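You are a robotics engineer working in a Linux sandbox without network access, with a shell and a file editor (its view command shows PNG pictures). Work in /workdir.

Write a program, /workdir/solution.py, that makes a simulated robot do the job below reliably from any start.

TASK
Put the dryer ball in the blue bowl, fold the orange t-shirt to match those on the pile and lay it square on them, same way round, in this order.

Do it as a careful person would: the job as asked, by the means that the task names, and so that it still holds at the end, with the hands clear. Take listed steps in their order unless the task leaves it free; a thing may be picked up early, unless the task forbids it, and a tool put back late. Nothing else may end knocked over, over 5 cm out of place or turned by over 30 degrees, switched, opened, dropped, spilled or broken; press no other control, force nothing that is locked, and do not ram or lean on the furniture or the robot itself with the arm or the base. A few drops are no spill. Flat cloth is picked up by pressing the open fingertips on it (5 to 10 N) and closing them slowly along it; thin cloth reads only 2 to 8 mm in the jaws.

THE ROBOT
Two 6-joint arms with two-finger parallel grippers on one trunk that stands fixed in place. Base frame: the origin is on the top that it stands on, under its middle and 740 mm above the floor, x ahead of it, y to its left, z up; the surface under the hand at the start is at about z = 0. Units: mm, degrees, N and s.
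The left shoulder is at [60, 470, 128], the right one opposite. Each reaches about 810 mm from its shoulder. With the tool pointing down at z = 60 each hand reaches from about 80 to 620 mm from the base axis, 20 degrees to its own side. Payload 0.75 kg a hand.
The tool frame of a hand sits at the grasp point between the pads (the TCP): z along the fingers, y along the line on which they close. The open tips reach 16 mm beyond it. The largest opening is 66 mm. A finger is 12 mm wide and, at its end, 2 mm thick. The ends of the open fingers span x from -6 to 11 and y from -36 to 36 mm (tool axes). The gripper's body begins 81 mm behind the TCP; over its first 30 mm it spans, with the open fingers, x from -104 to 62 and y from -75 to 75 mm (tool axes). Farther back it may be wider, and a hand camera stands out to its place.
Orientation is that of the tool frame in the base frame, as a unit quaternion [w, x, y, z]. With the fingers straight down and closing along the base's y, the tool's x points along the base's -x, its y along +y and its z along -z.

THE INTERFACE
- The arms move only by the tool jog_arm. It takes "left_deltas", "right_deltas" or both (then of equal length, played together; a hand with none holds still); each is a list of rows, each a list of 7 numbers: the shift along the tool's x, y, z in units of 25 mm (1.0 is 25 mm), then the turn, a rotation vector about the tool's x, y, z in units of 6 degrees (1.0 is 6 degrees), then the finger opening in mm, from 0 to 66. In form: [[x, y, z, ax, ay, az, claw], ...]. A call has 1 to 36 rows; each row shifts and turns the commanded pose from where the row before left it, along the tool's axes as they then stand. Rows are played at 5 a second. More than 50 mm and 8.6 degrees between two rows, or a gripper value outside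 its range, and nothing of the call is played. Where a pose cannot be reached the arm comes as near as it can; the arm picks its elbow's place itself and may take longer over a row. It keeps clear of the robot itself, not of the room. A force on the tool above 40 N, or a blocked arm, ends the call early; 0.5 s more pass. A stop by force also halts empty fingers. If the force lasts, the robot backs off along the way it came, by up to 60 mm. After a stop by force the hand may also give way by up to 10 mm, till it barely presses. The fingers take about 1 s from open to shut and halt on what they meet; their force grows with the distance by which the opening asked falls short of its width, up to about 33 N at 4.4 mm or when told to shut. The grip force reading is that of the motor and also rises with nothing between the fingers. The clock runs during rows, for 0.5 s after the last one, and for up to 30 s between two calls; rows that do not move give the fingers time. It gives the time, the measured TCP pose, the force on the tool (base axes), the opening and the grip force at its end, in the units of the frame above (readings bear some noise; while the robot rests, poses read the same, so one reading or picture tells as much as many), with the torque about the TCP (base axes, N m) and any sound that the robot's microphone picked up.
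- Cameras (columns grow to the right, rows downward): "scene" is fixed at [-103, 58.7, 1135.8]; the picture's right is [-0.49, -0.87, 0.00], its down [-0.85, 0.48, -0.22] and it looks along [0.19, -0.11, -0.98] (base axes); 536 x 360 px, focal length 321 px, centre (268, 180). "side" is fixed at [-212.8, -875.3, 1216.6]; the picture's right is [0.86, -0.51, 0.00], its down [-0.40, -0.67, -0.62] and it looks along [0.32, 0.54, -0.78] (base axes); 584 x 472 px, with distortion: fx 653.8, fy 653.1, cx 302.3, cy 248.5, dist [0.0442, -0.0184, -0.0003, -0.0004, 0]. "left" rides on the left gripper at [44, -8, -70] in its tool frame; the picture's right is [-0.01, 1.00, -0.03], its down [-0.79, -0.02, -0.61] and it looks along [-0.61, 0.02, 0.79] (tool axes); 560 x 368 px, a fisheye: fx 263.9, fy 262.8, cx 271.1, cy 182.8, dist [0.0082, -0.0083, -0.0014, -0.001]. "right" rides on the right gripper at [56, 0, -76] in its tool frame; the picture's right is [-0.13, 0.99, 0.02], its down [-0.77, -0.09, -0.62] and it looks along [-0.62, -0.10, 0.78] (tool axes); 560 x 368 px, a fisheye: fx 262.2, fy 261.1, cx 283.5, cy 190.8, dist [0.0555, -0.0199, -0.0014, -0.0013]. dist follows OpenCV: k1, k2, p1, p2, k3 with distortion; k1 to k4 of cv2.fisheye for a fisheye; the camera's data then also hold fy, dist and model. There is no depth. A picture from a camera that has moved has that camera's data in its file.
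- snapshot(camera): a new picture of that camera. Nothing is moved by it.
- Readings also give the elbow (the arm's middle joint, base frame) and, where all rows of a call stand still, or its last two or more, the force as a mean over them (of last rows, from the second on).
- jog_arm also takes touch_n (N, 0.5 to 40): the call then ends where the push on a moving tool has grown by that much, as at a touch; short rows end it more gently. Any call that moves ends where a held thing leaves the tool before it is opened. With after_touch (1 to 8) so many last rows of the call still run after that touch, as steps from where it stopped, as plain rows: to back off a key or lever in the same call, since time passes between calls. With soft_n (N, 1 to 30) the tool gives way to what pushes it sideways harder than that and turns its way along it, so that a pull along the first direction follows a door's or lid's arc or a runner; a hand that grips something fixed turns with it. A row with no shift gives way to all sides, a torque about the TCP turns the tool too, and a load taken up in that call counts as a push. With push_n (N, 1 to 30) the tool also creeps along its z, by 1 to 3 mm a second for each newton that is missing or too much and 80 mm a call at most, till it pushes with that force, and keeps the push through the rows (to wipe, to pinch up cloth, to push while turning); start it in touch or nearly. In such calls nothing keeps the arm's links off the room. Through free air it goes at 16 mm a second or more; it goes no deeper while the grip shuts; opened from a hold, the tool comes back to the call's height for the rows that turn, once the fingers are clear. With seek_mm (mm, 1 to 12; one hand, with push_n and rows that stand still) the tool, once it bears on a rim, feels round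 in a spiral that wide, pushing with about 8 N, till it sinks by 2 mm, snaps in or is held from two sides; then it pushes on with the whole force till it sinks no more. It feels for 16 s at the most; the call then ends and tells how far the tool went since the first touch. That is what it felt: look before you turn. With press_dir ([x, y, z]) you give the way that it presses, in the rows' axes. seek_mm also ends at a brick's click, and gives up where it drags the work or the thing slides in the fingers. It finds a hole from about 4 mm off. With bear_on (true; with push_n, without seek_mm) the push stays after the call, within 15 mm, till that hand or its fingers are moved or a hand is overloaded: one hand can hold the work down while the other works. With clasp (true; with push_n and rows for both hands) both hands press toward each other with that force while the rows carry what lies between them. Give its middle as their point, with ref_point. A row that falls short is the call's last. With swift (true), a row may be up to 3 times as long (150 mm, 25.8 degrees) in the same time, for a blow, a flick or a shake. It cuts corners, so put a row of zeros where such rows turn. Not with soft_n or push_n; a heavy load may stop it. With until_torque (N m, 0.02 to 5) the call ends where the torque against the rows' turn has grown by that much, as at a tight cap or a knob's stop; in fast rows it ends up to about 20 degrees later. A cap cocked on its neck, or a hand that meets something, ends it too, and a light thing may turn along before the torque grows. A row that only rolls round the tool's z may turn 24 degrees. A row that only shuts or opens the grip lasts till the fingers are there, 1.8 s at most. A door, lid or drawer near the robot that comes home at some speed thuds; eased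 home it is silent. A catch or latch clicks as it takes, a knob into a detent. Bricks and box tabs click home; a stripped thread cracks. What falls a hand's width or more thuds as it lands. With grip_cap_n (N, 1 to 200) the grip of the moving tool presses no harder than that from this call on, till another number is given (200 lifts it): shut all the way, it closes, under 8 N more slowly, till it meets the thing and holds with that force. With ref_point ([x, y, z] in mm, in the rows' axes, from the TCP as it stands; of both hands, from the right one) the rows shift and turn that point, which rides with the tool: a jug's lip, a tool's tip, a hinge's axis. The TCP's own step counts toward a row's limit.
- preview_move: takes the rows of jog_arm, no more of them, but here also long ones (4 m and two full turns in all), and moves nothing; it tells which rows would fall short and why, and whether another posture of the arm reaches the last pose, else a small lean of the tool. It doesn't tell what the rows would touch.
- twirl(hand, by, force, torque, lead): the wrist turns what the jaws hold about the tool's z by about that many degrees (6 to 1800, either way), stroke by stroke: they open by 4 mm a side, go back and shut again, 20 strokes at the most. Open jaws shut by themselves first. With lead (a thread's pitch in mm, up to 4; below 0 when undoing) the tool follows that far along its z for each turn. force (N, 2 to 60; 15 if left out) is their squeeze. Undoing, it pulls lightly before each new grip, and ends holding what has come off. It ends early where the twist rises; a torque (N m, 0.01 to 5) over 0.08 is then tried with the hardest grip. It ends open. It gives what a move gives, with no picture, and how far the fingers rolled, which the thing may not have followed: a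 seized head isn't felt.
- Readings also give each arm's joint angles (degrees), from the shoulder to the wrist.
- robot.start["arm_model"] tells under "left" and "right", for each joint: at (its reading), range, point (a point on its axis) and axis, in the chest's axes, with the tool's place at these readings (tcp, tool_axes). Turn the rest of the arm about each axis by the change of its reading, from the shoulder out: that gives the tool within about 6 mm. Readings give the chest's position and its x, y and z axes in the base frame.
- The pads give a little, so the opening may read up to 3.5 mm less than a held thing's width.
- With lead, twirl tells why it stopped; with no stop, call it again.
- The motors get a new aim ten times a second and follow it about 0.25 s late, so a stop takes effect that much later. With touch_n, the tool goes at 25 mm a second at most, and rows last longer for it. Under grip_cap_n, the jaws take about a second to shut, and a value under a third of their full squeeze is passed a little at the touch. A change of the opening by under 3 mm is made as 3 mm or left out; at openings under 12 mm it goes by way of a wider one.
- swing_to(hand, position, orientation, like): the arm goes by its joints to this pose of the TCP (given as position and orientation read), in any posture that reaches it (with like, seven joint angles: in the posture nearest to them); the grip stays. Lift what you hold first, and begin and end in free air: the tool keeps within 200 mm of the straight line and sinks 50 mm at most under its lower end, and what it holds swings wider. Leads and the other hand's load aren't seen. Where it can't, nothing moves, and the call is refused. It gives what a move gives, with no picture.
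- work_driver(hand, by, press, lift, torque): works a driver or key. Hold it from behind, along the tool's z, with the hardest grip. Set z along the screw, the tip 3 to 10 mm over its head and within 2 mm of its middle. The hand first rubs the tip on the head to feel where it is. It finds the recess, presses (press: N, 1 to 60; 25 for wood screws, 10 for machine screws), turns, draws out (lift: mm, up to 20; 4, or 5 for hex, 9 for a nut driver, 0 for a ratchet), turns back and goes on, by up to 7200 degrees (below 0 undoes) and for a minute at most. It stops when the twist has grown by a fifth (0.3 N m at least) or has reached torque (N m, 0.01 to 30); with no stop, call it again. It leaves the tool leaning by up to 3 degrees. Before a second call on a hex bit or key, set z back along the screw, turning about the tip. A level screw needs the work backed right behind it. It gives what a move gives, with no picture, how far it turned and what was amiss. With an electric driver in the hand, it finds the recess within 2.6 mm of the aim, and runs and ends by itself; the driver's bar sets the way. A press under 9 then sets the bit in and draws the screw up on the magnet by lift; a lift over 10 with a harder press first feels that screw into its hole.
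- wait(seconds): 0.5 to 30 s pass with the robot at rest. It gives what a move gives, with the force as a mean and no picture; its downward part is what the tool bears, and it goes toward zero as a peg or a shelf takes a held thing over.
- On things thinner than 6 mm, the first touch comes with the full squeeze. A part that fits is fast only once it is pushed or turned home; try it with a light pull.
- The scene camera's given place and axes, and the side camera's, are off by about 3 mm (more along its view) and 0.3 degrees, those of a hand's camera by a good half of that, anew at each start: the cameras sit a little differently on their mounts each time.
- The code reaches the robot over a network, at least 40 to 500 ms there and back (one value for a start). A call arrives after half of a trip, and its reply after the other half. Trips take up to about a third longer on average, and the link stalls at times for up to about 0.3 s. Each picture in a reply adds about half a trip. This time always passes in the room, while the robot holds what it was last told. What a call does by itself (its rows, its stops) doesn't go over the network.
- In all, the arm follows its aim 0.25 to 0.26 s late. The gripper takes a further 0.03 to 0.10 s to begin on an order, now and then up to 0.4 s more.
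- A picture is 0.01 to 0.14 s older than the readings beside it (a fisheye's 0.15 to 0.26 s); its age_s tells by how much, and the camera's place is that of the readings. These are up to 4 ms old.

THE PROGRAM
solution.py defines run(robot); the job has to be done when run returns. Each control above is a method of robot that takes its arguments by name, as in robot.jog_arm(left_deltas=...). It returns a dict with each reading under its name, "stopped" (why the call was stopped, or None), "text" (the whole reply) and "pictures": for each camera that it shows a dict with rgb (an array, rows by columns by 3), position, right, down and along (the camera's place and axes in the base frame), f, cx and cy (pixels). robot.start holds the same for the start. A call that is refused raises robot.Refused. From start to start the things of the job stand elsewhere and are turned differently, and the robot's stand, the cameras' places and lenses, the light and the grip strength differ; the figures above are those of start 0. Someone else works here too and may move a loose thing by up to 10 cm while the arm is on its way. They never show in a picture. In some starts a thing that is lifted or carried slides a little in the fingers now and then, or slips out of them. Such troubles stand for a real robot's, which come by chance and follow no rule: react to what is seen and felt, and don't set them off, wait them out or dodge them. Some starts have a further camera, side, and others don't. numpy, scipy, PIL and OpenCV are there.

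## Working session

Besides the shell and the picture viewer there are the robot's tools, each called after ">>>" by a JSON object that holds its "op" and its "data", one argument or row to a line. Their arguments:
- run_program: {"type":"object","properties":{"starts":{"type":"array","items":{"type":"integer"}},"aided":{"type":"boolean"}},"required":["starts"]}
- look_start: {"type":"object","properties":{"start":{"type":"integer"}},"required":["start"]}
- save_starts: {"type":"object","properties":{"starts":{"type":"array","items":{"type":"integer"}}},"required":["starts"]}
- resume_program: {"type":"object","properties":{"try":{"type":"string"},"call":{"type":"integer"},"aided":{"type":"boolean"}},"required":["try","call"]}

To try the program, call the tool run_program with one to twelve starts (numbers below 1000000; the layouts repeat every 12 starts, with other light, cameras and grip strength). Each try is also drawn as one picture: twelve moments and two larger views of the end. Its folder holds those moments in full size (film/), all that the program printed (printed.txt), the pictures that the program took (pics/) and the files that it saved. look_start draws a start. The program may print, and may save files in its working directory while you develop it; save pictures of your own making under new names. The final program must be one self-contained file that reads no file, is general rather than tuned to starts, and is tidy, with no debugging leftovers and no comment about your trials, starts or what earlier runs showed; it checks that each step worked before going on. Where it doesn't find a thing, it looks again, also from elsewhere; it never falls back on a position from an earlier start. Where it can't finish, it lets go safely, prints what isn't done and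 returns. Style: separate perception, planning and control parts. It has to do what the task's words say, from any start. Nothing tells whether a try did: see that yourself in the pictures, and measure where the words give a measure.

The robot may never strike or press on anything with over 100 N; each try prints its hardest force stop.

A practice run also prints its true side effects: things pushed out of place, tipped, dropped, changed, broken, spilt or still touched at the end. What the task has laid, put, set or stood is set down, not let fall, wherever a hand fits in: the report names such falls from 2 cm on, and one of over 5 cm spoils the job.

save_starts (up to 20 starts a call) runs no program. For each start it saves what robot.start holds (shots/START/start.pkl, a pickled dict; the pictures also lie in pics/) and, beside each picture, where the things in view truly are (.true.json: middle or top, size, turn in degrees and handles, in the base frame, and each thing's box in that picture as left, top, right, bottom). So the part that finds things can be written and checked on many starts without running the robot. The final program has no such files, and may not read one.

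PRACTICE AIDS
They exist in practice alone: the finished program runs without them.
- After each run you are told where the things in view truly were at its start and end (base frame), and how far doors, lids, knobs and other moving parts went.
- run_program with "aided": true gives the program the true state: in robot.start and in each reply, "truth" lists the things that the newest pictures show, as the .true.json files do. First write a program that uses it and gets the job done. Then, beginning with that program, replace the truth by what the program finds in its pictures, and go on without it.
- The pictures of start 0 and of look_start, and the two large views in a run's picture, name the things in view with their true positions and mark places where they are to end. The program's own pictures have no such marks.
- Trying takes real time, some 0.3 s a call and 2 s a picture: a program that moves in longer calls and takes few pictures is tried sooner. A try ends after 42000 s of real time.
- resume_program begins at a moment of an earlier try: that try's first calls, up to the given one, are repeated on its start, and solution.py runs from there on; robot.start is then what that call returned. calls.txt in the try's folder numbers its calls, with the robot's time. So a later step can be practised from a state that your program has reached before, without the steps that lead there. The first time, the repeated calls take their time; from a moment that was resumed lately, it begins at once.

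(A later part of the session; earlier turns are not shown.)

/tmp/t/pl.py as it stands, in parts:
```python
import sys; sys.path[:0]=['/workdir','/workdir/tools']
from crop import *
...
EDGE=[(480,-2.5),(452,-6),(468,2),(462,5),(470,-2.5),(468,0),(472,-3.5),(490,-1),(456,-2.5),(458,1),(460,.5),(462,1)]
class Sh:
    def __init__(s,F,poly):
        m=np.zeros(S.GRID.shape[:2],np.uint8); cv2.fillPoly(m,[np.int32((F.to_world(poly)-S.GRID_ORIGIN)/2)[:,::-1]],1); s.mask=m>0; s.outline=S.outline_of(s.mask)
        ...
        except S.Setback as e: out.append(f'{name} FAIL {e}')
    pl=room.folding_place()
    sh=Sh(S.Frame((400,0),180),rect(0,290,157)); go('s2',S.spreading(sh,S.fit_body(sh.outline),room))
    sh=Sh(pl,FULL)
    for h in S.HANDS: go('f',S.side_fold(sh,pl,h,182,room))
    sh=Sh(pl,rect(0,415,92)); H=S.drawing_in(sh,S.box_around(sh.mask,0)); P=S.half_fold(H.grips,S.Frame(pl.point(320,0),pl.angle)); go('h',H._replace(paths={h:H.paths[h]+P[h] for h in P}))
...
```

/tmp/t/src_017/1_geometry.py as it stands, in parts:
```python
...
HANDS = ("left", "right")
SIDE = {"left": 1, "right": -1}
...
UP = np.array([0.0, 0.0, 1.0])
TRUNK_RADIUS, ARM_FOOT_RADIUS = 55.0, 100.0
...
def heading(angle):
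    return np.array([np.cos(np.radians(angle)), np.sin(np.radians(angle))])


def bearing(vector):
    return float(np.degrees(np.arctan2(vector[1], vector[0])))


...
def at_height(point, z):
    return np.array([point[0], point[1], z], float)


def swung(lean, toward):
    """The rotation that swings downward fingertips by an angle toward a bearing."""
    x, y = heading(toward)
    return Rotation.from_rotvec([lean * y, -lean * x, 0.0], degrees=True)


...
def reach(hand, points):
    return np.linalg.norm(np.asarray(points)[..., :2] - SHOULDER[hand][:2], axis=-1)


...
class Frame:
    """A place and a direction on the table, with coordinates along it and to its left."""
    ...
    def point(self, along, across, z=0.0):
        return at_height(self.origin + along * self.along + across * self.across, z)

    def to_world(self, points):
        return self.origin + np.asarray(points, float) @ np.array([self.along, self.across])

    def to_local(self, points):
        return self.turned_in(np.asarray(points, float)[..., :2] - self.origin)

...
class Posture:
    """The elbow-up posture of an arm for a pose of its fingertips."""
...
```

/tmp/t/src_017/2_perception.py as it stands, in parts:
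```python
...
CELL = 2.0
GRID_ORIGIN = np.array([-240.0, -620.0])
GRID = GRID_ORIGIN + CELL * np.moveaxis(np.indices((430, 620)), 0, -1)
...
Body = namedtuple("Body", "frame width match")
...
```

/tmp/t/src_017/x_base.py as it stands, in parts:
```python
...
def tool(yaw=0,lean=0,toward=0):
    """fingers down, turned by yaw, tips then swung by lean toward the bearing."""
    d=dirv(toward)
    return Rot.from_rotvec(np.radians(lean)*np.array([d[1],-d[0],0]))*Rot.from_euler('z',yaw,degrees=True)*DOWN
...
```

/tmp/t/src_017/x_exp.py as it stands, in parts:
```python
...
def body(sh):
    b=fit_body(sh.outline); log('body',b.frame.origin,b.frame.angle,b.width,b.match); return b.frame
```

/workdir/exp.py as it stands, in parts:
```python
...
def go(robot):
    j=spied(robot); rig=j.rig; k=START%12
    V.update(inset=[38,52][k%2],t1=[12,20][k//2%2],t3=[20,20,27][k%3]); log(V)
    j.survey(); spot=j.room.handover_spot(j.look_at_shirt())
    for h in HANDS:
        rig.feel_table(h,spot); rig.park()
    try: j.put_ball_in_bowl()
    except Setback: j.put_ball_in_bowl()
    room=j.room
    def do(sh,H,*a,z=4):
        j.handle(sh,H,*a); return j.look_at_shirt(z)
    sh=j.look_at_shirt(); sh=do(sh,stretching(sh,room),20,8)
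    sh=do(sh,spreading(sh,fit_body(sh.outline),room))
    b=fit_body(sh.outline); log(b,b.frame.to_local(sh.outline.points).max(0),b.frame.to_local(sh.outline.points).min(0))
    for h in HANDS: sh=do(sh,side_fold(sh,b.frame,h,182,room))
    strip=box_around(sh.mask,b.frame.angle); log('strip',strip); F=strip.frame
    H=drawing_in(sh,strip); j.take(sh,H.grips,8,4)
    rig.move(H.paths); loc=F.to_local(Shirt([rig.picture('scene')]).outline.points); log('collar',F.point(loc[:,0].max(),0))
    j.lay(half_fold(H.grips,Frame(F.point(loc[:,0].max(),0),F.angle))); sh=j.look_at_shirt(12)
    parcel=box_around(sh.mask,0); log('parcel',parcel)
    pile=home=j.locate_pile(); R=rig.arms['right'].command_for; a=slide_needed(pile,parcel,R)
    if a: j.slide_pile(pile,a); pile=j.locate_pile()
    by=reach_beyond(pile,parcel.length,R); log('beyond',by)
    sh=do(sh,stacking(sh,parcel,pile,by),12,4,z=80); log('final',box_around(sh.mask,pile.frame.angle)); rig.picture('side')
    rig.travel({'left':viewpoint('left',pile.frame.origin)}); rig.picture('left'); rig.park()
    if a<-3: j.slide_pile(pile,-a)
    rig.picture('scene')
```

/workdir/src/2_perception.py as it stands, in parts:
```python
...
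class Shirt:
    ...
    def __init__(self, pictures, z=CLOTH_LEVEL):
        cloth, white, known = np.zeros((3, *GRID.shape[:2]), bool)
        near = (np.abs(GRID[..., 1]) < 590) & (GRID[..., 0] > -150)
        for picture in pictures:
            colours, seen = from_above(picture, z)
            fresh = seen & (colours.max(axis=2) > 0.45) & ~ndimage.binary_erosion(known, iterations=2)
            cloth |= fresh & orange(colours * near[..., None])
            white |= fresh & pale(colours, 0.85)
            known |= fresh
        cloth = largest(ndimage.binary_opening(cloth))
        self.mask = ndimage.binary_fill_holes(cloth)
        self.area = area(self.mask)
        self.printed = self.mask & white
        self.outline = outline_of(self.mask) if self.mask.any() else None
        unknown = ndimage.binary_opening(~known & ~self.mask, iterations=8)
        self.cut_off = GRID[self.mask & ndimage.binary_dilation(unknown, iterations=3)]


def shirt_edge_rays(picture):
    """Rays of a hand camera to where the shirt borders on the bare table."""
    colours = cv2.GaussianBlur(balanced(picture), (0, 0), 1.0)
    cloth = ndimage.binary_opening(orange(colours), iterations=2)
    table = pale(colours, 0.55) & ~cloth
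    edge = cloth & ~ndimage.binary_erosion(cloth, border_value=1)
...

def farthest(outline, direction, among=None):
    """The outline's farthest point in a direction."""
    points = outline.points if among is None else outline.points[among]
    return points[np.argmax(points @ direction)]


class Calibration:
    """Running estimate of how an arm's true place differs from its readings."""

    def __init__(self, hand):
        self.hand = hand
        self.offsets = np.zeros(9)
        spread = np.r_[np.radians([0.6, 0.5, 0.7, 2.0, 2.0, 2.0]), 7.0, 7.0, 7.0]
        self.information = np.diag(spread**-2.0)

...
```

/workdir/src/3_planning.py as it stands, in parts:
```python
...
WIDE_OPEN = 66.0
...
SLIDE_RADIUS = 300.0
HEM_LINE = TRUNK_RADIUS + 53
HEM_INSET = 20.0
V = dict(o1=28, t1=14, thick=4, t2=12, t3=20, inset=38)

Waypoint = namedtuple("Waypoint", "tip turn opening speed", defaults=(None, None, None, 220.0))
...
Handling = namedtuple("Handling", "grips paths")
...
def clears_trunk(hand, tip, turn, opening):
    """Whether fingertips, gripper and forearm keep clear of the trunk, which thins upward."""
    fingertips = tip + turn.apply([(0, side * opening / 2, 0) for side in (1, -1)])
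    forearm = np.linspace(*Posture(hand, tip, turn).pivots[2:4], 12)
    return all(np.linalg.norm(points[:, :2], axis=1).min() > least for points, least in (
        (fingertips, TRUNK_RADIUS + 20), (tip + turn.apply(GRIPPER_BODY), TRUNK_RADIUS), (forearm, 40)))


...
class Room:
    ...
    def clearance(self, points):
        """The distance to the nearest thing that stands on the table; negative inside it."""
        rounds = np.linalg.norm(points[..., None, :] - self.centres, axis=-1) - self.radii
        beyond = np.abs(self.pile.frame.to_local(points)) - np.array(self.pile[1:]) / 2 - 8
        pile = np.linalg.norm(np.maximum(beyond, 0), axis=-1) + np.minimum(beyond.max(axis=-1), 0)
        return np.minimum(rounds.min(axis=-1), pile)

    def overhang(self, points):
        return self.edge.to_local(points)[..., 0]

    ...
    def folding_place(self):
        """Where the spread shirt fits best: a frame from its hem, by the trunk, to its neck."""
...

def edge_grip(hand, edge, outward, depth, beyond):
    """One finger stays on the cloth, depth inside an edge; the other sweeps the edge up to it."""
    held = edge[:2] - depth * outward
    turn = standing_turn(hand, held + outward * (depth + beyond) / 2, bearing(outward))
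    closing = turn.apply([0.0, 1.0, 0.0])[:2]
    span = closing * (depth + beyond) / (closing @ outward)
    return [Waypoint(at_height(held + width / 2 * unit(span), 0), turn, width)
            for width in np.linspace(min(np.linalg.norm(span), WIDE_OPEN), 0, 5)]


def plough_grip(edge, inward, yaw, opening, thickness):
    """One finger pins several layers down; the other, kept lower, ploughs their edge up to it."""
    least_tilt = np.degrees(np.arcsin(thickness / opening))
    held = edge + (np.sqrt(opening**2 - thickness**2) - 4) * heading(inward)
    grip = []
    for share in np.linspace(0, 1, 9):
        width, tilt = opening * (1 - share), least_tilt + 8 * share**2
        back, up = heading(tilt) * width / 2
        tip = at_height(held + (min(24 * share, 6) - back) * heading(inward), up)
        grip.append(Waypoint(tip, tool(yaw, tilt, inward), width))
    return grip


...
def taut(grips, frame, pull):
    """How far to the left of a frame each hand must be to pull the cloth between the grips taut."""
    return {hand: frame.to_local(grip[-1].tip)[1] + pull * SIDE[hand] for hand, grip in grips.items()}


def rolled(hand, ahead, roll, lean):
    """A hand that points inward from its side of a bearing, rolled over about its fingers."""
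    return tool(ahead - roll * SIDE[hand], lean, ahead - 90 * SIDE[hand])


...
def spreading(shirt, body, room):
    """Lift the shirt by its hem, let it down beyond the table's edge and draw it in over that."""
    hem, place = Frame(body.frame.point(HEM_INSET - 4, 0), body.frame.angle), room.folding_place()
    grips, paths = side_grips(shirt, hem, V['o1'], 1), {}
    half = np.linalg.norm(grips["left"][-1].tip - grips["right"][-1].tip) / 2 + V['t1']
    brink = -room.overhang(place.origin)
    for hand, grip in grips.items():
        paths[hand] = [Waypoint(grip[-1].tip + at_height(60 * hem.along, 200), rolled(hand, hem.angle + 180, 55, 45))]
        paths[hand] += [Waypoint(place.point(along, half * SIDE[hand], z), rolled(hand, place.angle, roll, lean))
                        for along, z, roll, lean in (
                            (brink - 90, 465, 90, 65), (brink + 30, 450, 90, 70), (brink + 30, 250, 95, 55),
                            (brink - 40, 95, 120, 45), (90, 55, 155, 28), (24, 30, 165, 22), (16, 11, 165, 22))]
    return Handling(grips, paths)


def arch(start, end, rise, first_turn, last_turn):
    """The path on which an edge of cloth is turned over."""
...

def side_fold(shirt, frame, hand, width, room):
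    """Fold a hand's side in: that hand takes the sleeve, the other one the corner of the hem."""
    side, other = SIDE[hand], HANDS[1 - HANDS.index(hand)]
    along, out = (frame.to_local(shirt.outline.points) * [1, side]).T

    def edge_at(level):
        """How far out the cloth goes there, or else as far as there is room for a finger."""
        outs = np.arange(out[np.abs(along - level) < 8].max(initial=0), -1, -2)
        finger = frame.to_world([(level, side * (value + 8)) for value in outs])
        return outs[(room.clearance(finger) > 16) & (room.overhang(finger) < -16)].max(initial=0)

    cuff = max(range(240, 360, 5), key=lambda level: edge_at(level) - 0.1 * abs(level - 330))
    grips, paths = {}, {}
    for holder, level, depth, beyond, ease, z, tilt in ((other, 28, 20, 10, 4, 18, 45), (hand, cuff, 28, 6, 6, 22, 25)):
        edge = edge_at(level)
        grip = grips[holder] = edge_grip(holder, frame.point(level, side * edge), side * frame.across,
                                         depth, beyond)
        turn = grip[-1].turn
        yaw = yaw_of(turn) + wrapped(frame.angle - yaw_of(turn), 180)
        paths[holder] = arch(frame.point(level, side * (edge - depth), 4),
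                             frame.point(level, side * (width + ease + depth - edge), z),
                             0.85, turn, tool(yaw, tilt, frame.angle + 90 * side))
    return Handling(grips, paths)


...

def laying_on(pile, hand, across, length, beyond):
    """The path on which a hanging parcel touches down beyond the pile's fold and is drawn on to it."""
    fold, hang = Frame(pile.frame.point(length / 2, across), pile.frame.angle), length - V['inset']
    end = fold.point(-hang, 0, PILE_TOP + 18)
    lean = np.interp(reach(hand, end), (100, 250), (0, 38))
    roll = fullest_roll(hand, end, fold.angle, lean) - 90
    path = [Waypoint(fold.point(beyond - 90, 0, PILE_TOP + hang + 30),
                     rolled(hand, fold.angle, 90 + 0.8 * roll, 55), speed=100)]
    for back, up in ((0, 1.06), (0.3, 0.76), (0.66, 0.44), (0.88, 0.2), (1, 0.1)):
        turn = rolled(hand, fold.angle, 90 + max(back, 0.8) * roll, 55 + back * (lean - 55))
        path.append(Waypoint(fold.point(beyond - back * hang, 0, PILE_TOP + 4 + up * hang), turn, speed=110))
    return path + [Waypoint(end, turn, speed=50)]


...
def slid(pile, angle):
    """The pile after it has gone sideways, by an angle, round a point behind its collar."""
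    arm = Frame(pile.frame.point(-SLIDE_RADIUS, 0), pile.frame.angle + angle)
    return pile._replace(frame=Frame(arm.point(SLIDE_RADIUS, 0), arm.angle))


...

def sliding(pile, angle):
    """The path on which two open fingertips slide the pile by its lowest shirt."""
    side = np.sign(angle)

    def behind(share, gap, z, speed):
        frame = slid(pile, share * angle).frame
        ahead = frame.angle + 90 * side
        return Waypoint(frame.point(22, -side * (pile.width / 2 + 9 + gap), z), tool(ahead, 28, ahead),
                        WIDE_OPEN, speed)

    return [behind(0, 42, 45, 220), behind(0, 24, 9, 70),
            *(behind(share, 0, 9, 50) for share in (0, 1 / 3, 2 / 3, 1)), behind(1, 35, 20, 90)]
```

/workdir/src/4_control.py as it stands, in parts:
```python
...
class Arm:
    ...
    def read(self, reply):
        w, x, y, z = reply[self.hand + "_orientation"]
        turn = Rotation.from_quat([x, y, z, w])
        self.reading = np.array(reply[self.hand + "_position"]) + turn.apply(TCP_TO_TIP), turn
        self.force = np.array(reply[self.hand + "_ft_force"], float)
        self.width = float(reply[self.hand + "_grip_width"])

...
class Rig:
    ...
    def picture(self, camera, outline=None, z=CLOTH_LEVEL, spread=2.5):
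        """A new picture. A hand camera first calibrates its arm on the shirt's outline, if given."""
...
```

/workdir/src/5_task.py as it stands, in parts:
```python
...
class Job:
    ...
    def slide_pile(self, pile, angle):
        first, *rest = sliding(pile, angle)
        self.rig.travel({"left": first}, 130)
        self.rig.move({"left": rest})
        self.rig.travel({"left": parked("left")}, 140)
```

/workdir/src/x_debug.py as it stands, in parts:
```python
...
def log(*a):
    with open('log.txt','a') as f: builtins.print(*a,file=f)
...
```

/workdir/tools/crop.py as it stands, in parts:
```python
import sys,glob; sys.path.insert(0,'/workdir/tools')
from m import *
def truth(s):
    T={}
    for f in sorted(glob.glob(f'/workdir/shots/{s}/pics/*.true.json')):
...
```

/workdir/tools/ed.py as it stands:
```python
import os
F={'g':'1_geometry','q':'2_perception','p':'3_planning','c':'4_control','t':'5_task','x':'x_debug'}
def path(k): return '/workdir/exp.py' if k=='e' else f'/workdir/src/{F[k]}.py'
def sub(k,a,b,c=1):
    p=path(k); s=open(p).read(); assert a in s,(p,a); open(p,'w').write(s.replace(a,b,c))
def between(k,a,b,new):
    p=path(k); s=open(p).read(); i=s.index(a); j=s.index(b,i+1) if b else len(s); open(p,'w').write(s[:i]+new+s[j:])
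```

View /workdir/v/a.png

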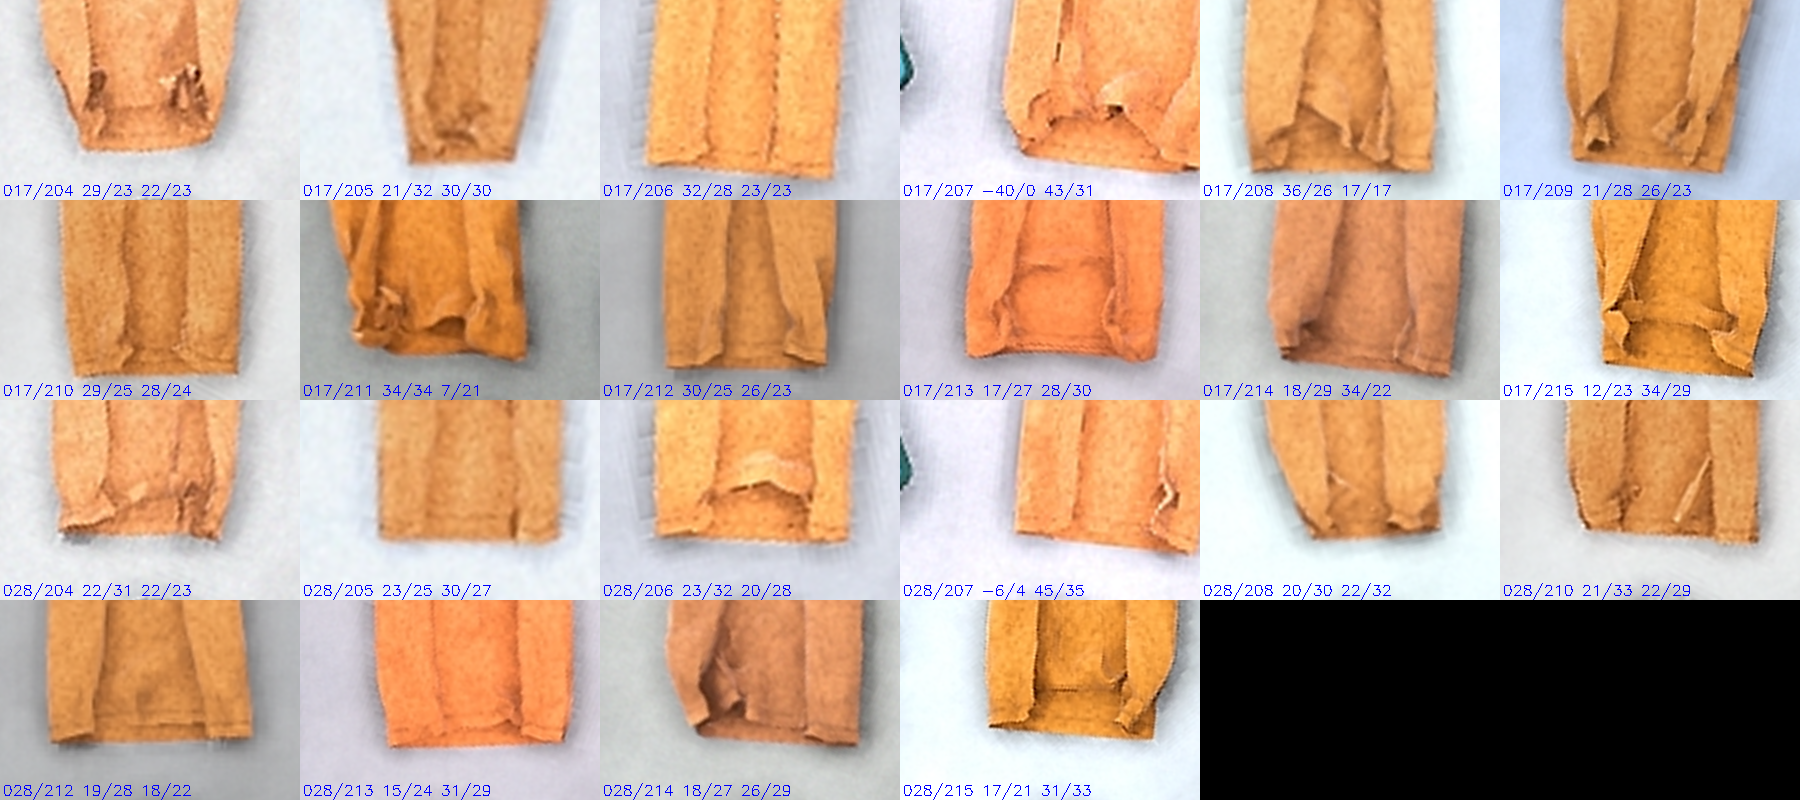

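```bash
cd /workdir && mkdir -p /tmp/t/src_028 && cp src/* exp.py /tmp/t/src_028/ && grep -h -B2 "meet" runs/028_start2*/log.txt runs/017_start215/log.txt runs/02[3-7]*/log.txt | grep -A1 "slide" | cut -c1-200 | head -20
cat > /tmp/t/e1.py <<'E'
import sys; sys.path.insert(0,'/workdir/tools')
from ed import *
sub('p','HEM_LINE = TRUNK_RADIUS + 53','HEM_LINE = TRUNK_RADIUS + 27')
sub('p','(90, 55, 155, 28), (24, 30, 165, 22), (16, 11, 165, 22))]','(80, 55, 155, 28), (13, 30, 165, 22), (5, 11, 165, 22))]')
sub('p',"paths[hand] += [Waypoint(place.point(along, half * SIDE[hand], z), rolled(hand, place.angle, roll, lean))\n","paths[hand] += [Waypoint(place.point(along, half * SIDE[hand], z), rolled(hand, place.angle, roll, lean), speed=V['draw'] if z < 60 else 220)\n")
between('p','def edge_grip','def plough_grip','''def edge_grip(held, outward, span, turn):
    """One finger stays on the cloth; the other comes from beyond its edge and sweeps that up."""
    return [Waypoint(at_height(held[:2] + width / 2 * heading(outward), 0), turn, width)
            for width in np.linspace(min(span, WIDE_OPEN), 0, 5)]


''')
between('p','def side_fold','def laying_on','''def sleeve_fold(shirt, body, hand, room):
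    """Lay a hand's sleeve over the back, and with it the upper part of that side."""
    frame, side = body.frame, SIDE[hand]
    along, out = (frame.to_local(shirt.outline.points) * [1, side]).T

    def edge_at(level):
        """How far out the cloth goes there, or else as far as there is room for a finger."""
        outs = np.arange(out[np.abs(along - level) < 8].max(initial=0), -1, -2)
        finger = frame.to_world([(level, side * (value + 8)) for value in outs])
        return outs[(room.clearance(finger) > 16) & (room.overhang(finger) < -16)].max(initial=0)

    level = max(range(240, 360, 5), key=lambda level: edge_at(level) - V['pull'] * abs(level - V['level']))
    held, outward = edge_at(level) - 28, frame.angle + 90 * side
    grip = edge_grip(frame.point(level, side * held), outward, 34, tool(frame.angle))
    path = arch(frame.point(level, side * held, 4), frame.point(level, side * (V['ws'] + 6 - held), 22),
                0.85, tool(frame.angle), tool(frame.angle, 25, outward))
    return Handling({hand: grip}, {hand: path})


def corner_fold(shirt, body, hand):
    """Lay over the corner of the hem that a folded sleeve has left outside; None if it has not."""
    frame, side = body.frame, SIDE[hand]
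    corner = find_corner(shirt, frame, side * frame.across - 0.35 * frame.along)
    if side * frame.to_local(corner.origin)[1] < V['wh'] / 2 + 22:
        return None
    held, outward = corner.point(-26, 0), corner.angle - 22 * side
    grip = edge_grip(held, outward, shirt.extent(held, outward) + 13, tool(outward - 90 * side))
    end = frame.point(18, side * (V['wh'] + 18 - body.width / 2), 17)
    for back in range(0, 70, 5):
        turn = tool(frame.angle - 22 * side, 35, frame.angle + side * (90 + back))
        if clears_trunk(hand, end - [12, 0, 0], turn, 24):
            break
    log('corner', corner, back)
    return Handling({hand: grip}, {hand: arch(held + 4 * UP, end, V['rise'], grip[0].turn, turn)})


def drawing_in(shirt, strip):
    """Lift the strip's hem so high that its collar comes in from beyond the table's edge."""
    frame, grips = strip.frame, {}
    along, across = frame.to_local(shirt.outline.points).T
    for hand, side in SIDE.items():
        out = (side * across[np.abs(along + strip.length / 2 - 30) < 10]).max() - 21
        held = frame.point(along[np.abs(side * across - out) < 7].min() + V['depth'], side * out)
        for skew in range(20, 91, 10):
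            outward, yaw = frame.angle + side * (180 - skew), frame.angle + side * (90 - skew)
            grips[hand] = edge_grip(held, outward, shirt.extent(held, outward) + 8, tool(yaw, 14, yaw + 180))
            if clears_trunk(hand, *grips[hand][0][:3]):
                break
        log('skew', skew)
    return Handling(grips, {hand: [Waypoint(grip[-1].tip + at_height(15 * frame.along, 205), speed=130)]
                            for hand, grip in grips.items()})


def half_fold(grips, collar):
    """Lay the lifted hem over to just short of a frame at the collar's end."""
    paths = {}
    for hand, across in taut(grips, collar, V['t2']).items():
        upright = tool(collar.angle + 80 * SIDE[hand], 14, collar.angle - 90 * SIDE[hand])
        paths[hand] = [Waypoint(collar.point(-V['depth'] - V['short'] - back, across, z),
                                swung(lean, collar.angle + 180) * upright, speed=120)
                       for back, z, lean in ((185, 172, 5), (92, 155, 20), (25, 104, 35), (0, 30, 40))]
    return paths


''')
sub('p',"V = dict(o1=28, t1=14, thick=4, t2=12, t3=20, inset=38)","V = dict(o1=28, t1=10, t2=2, t3=20, inset=36, draw=220, pull=0.1, level=330, ws=180, wh=166, rise=1.1, depth=25, short=10)")
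sub('q','''        self.cut_off = GRID[self.mask & ndimage.binary_dilation(unknown, iterations=3)]
''','''        self.cut_off = GRID[self.mask & ndimage.binary_dilation(unknown, iterations=3)]

    def extent(self, point, direction):
        """How far the cloth goes from a point on it toward a bearing."""
        line = point[:2] + np.outer(np.arange(600), heading(direction))
        covered = ndimage.map_coordinates(self.mask, ((line - GRID_ORIGIN) / CELL).T, order=0)
        return float(np.argmin(covered))
''')
between('q','def farthest','class Calibration','''def find_corner(shirt, hem, direction):
    """A frame on the hem's corner that lies farthest in a direction, pointing out of the cloth."""
    points = shirt.outline.points[hem.to_local(shirt.outline.points)[:, 0] < 110]
    corner = points[np.argmax(points @ direction)]
    cloth = GRID[shirt.mask & (np.linalg.norm(GRID - corner, axis=-1) < 45)]
    return Frame(corner, bearing(corner - cloth.mean(axis=0)))


''')
between('e',"    V.update","    j.survey","    V.update(draw=[220,110][k%2],rise=[1.0,1.35][k//2%2]); V.update([{},dict(pull=.8,level=295)][k//6]); log(V)\n")
sub('e',"    for h in HANDS: sh=do(sh,side_fold(sh,b.frame,h,182,room))\n","""    for h in HANDS:
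        sh=do(sh,sleeve_fold(sh,b,h,room)); H=corner_fold(sh,b,h)
        if H: sh=do(sh,H,6,4)
        else: rig.picture('side'); rig.picture('scene')
""")
s=open('/tmp/t/pl.py').read()
s=s.replace("for h in S.HANDS: go('f',S.side_fold(sh,pl,h,182,room))","""for h in S.HANDS: go('f',S.sleeve_fold(sh,S.Body(pl,312,1),h,room))
    fl=np.array([(0,0),(0,95),(30,140),(120,90),(415,90)],float); sh=Sh(pl,np.r_[fl,fl[::-1]*[1,-1]])
    for h in S.HANDS: go('c',S.corner_fold(sh,S.Body(pl,312,1),h))""").replace("class Sh:","class Sh(S.Shirt):").replace("pl=room.folding_place()","pl=room.folding_place(); S.log=lambda *a:out.append(a[-1])")
open('/tmp/t/pl.py','w').write(s)
E
python /tmp/t/e1.py && ./mk && cd /tmp/t && python pl.py
```

```text
slide -4 30 132.640160489172
[118 260s/1143] go/slide_pile l[217 393 106] e[ 1 1 60] F[-1 1 -5] w65.9 L26
   !! ["left hand out of reach, approached as far as the arm can: row 16 (row 16: the arm would meet the robot's body; short by 19.0 mm and 0.0 degrees)", "stopped in row 16 (left hand): the arm was b
--
[117 238s/1100] go/slide_pile l[251 426 47] e[ 2 -2 2] F[0 0 3] w66.0 L28
[118 239s/1101] go/slide_pile l[257 411 18] e[-19 24 -2] F[0 2 4] w66.0 L28
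   !! ["left hand out of reach, approached as far as the arm can: row 3 (row 3: the arm would meet the robot's body; short by 8.0 mm and 0.0 degrees)"]
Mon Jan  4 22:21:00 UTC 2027
0 F([82.  0.],0.0) F([324.4 295.1],-16.0) s2[2,2][21,21] f[0,0][15,0] f[0,0][0,16] 25 c[0,0][34,0] 25 c[0,0][0,34] 20 20 h[13,14][41,41] [-17.  34.  94.] t[13,13][31,43]
1 F([82. -4.],-4.0) F([292.6 256.4],-1.0) s2[2,2][21,21] f[0,0][19,0] f[0,0][0,13] 25 c[0,0][35,0] 25 c[0,0][0,34] 20 20 h[14,13][41,41] [-7. 34. 99.] t[13,13][27,37]
2 F([82.  0.],0.0) F([297.7 295.4],-9.0) s2[2,2][21,21] f[0,0][15,0] f[0,0][0,16] 25 c[0,0][34,0] 25 c[0,0][0,34] 20 20 h[13,14][41,41] [-12.  34. 101.] t[13,13][23,39]
3 F([ 82. -44.],-7.0) F([239.6 228.7],12.0) s2[2,2][21,22] f[0,0][24,0] f[0,0][0,19] 0 c[0,0][27,0] 15 c[0,0][0,34] 20 20 h[13,13][39,41] [ -5.  30. 151.] t[13,13][26,37]
4 F([82. 12.],1.0) F([281.1 295.5],-8.0) s2[2,2][21,21] f[0,0][14,0] f[0,0][0,17] 25 c[0,0][34,0] 20 c[0,0][0,34] 20 20 h[13,13][41,41] [-7. 34. 84.] t[13,13][19,39]
5 F([82. -8.],-4.0) F([304.1 292.3],-10.0) s2[2,2][21,21] f[0,0][19,0] f[0,0][0,13] 25 c[0,0][35,0] 25 c[0,0][0,35] 20 20 h[14,13][41,41] [ -4.  34. 125.] t[13,13][25,39]
6 F([82.  0.],0.0) F([316.9 264.3],-6.0) s2[2,2][21,21] f[0,0][15,0] f[0,0][0,16] 25 c[0,0][34,0] 25 c[0,0][0,34] 20 20 h[13,14][41,41] [-18.  34.  77.] t[13,13][31,37]
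7 F([82. 32.],-6.0) F([318.  280.8],-10.0) s2[2,2][21,21] f[0,0][17,0] f[0,0][0,14] 20 c[0,0][34,0] 5 c[0,0][0,33] 20 20 h[14,13][41,41] [-20.  34.  85.] t[13,13][30,38]
8 F([82.  0.],0.0) F([291.9 310.5],-17.0) s2[2,2][21,21] f[0,0][15,0] f[0,0][0,16] 25 c[0,0][34,0] 25 c[0,0][0,34] 20 20 h[13,14][41,41] [-16.  34.  98.] t[13,13][22,47]
9 F([ 82. -16.],-1.0) F([204. 274.],2.0) s2[2,2][21,21] f[0,0][17,0] f[0,0][0,14] 20 c[0,0][34,0] 25 c[0,0][0,34] 20 20 h[13,13][41,41] [  0.  34. 119.] t[13,13][10,37]
10 F([82. -8.],-3.0) F([279.  306.7],-12.0) s2[2,2][21,21] f[0,0][19,0] f[0,0][0,14] 25 c[0,0][34,0] 25 c[0,0][0,34] 20 20 h[13,14][41,41] [ -2.  32. 124.] t[13,13][18,43]
11 F([82. -8.],-2.0) F([281.5 239.3],4.0) s2[2,2][21,21] f[0,0][17,0] f[0,0][0,14] 25 c[0,0][34,0] 25 c[0,0][0,34] 20 20 h[13,13][41,41] [-11.  32.  82.] t[13,13][28,37]
```

```bash
cd /workdir && cat > /tmp/t/e2.py <<'E'
import sys; sys.path.insert(0,'/workdir/tools')
from ed import *
between('p','def sliding',None,'''def sliding(pile, angle):
    """The path on which the left hand's open fingertips slide the pile by its lowest shirt.

    Close to the arm's foot the hand tips outward, and its fingers stand closer to stay level.
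    """
    side = np.sign(angle)
    for tipping in range(1, 40, 2):
        path = []
        for share, gap, z, speed in ((0, 42, 45, 220), (0, 24, 9, 70), *((k / 3, 0, 9, 50) for k in range(4)),
                                     (1, 35, 20, 90)):
            frame = slid(pile, share * angle).frame
            ahead = frame.angle + 90 * side
            path.append(Waypoint(frame.point(22, -side * (pile.width / 2 + 9 + gap), z),
                                 swung(-tipping, frame.angle) * tool(ahead, 28, ahead),
                                 min(WIDE_OPEN, 400 / tipping), speed))
        if all(reach("left", Posture("left", step.tip, step.turn).pivots[3]) > 200 for step in path):
            break
    return path
''')
sub('e',"if a<-3: j.slide_pile(pile,-a)","if a<-3: j.slide_pile(pile,-a)")
E
python /tmp/t/e2.py && ./mk && cd /tmp/t && python pl.py | grep -c "FAIL\|WRAP"
```

```text
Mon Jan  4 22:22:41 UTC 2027
0
```

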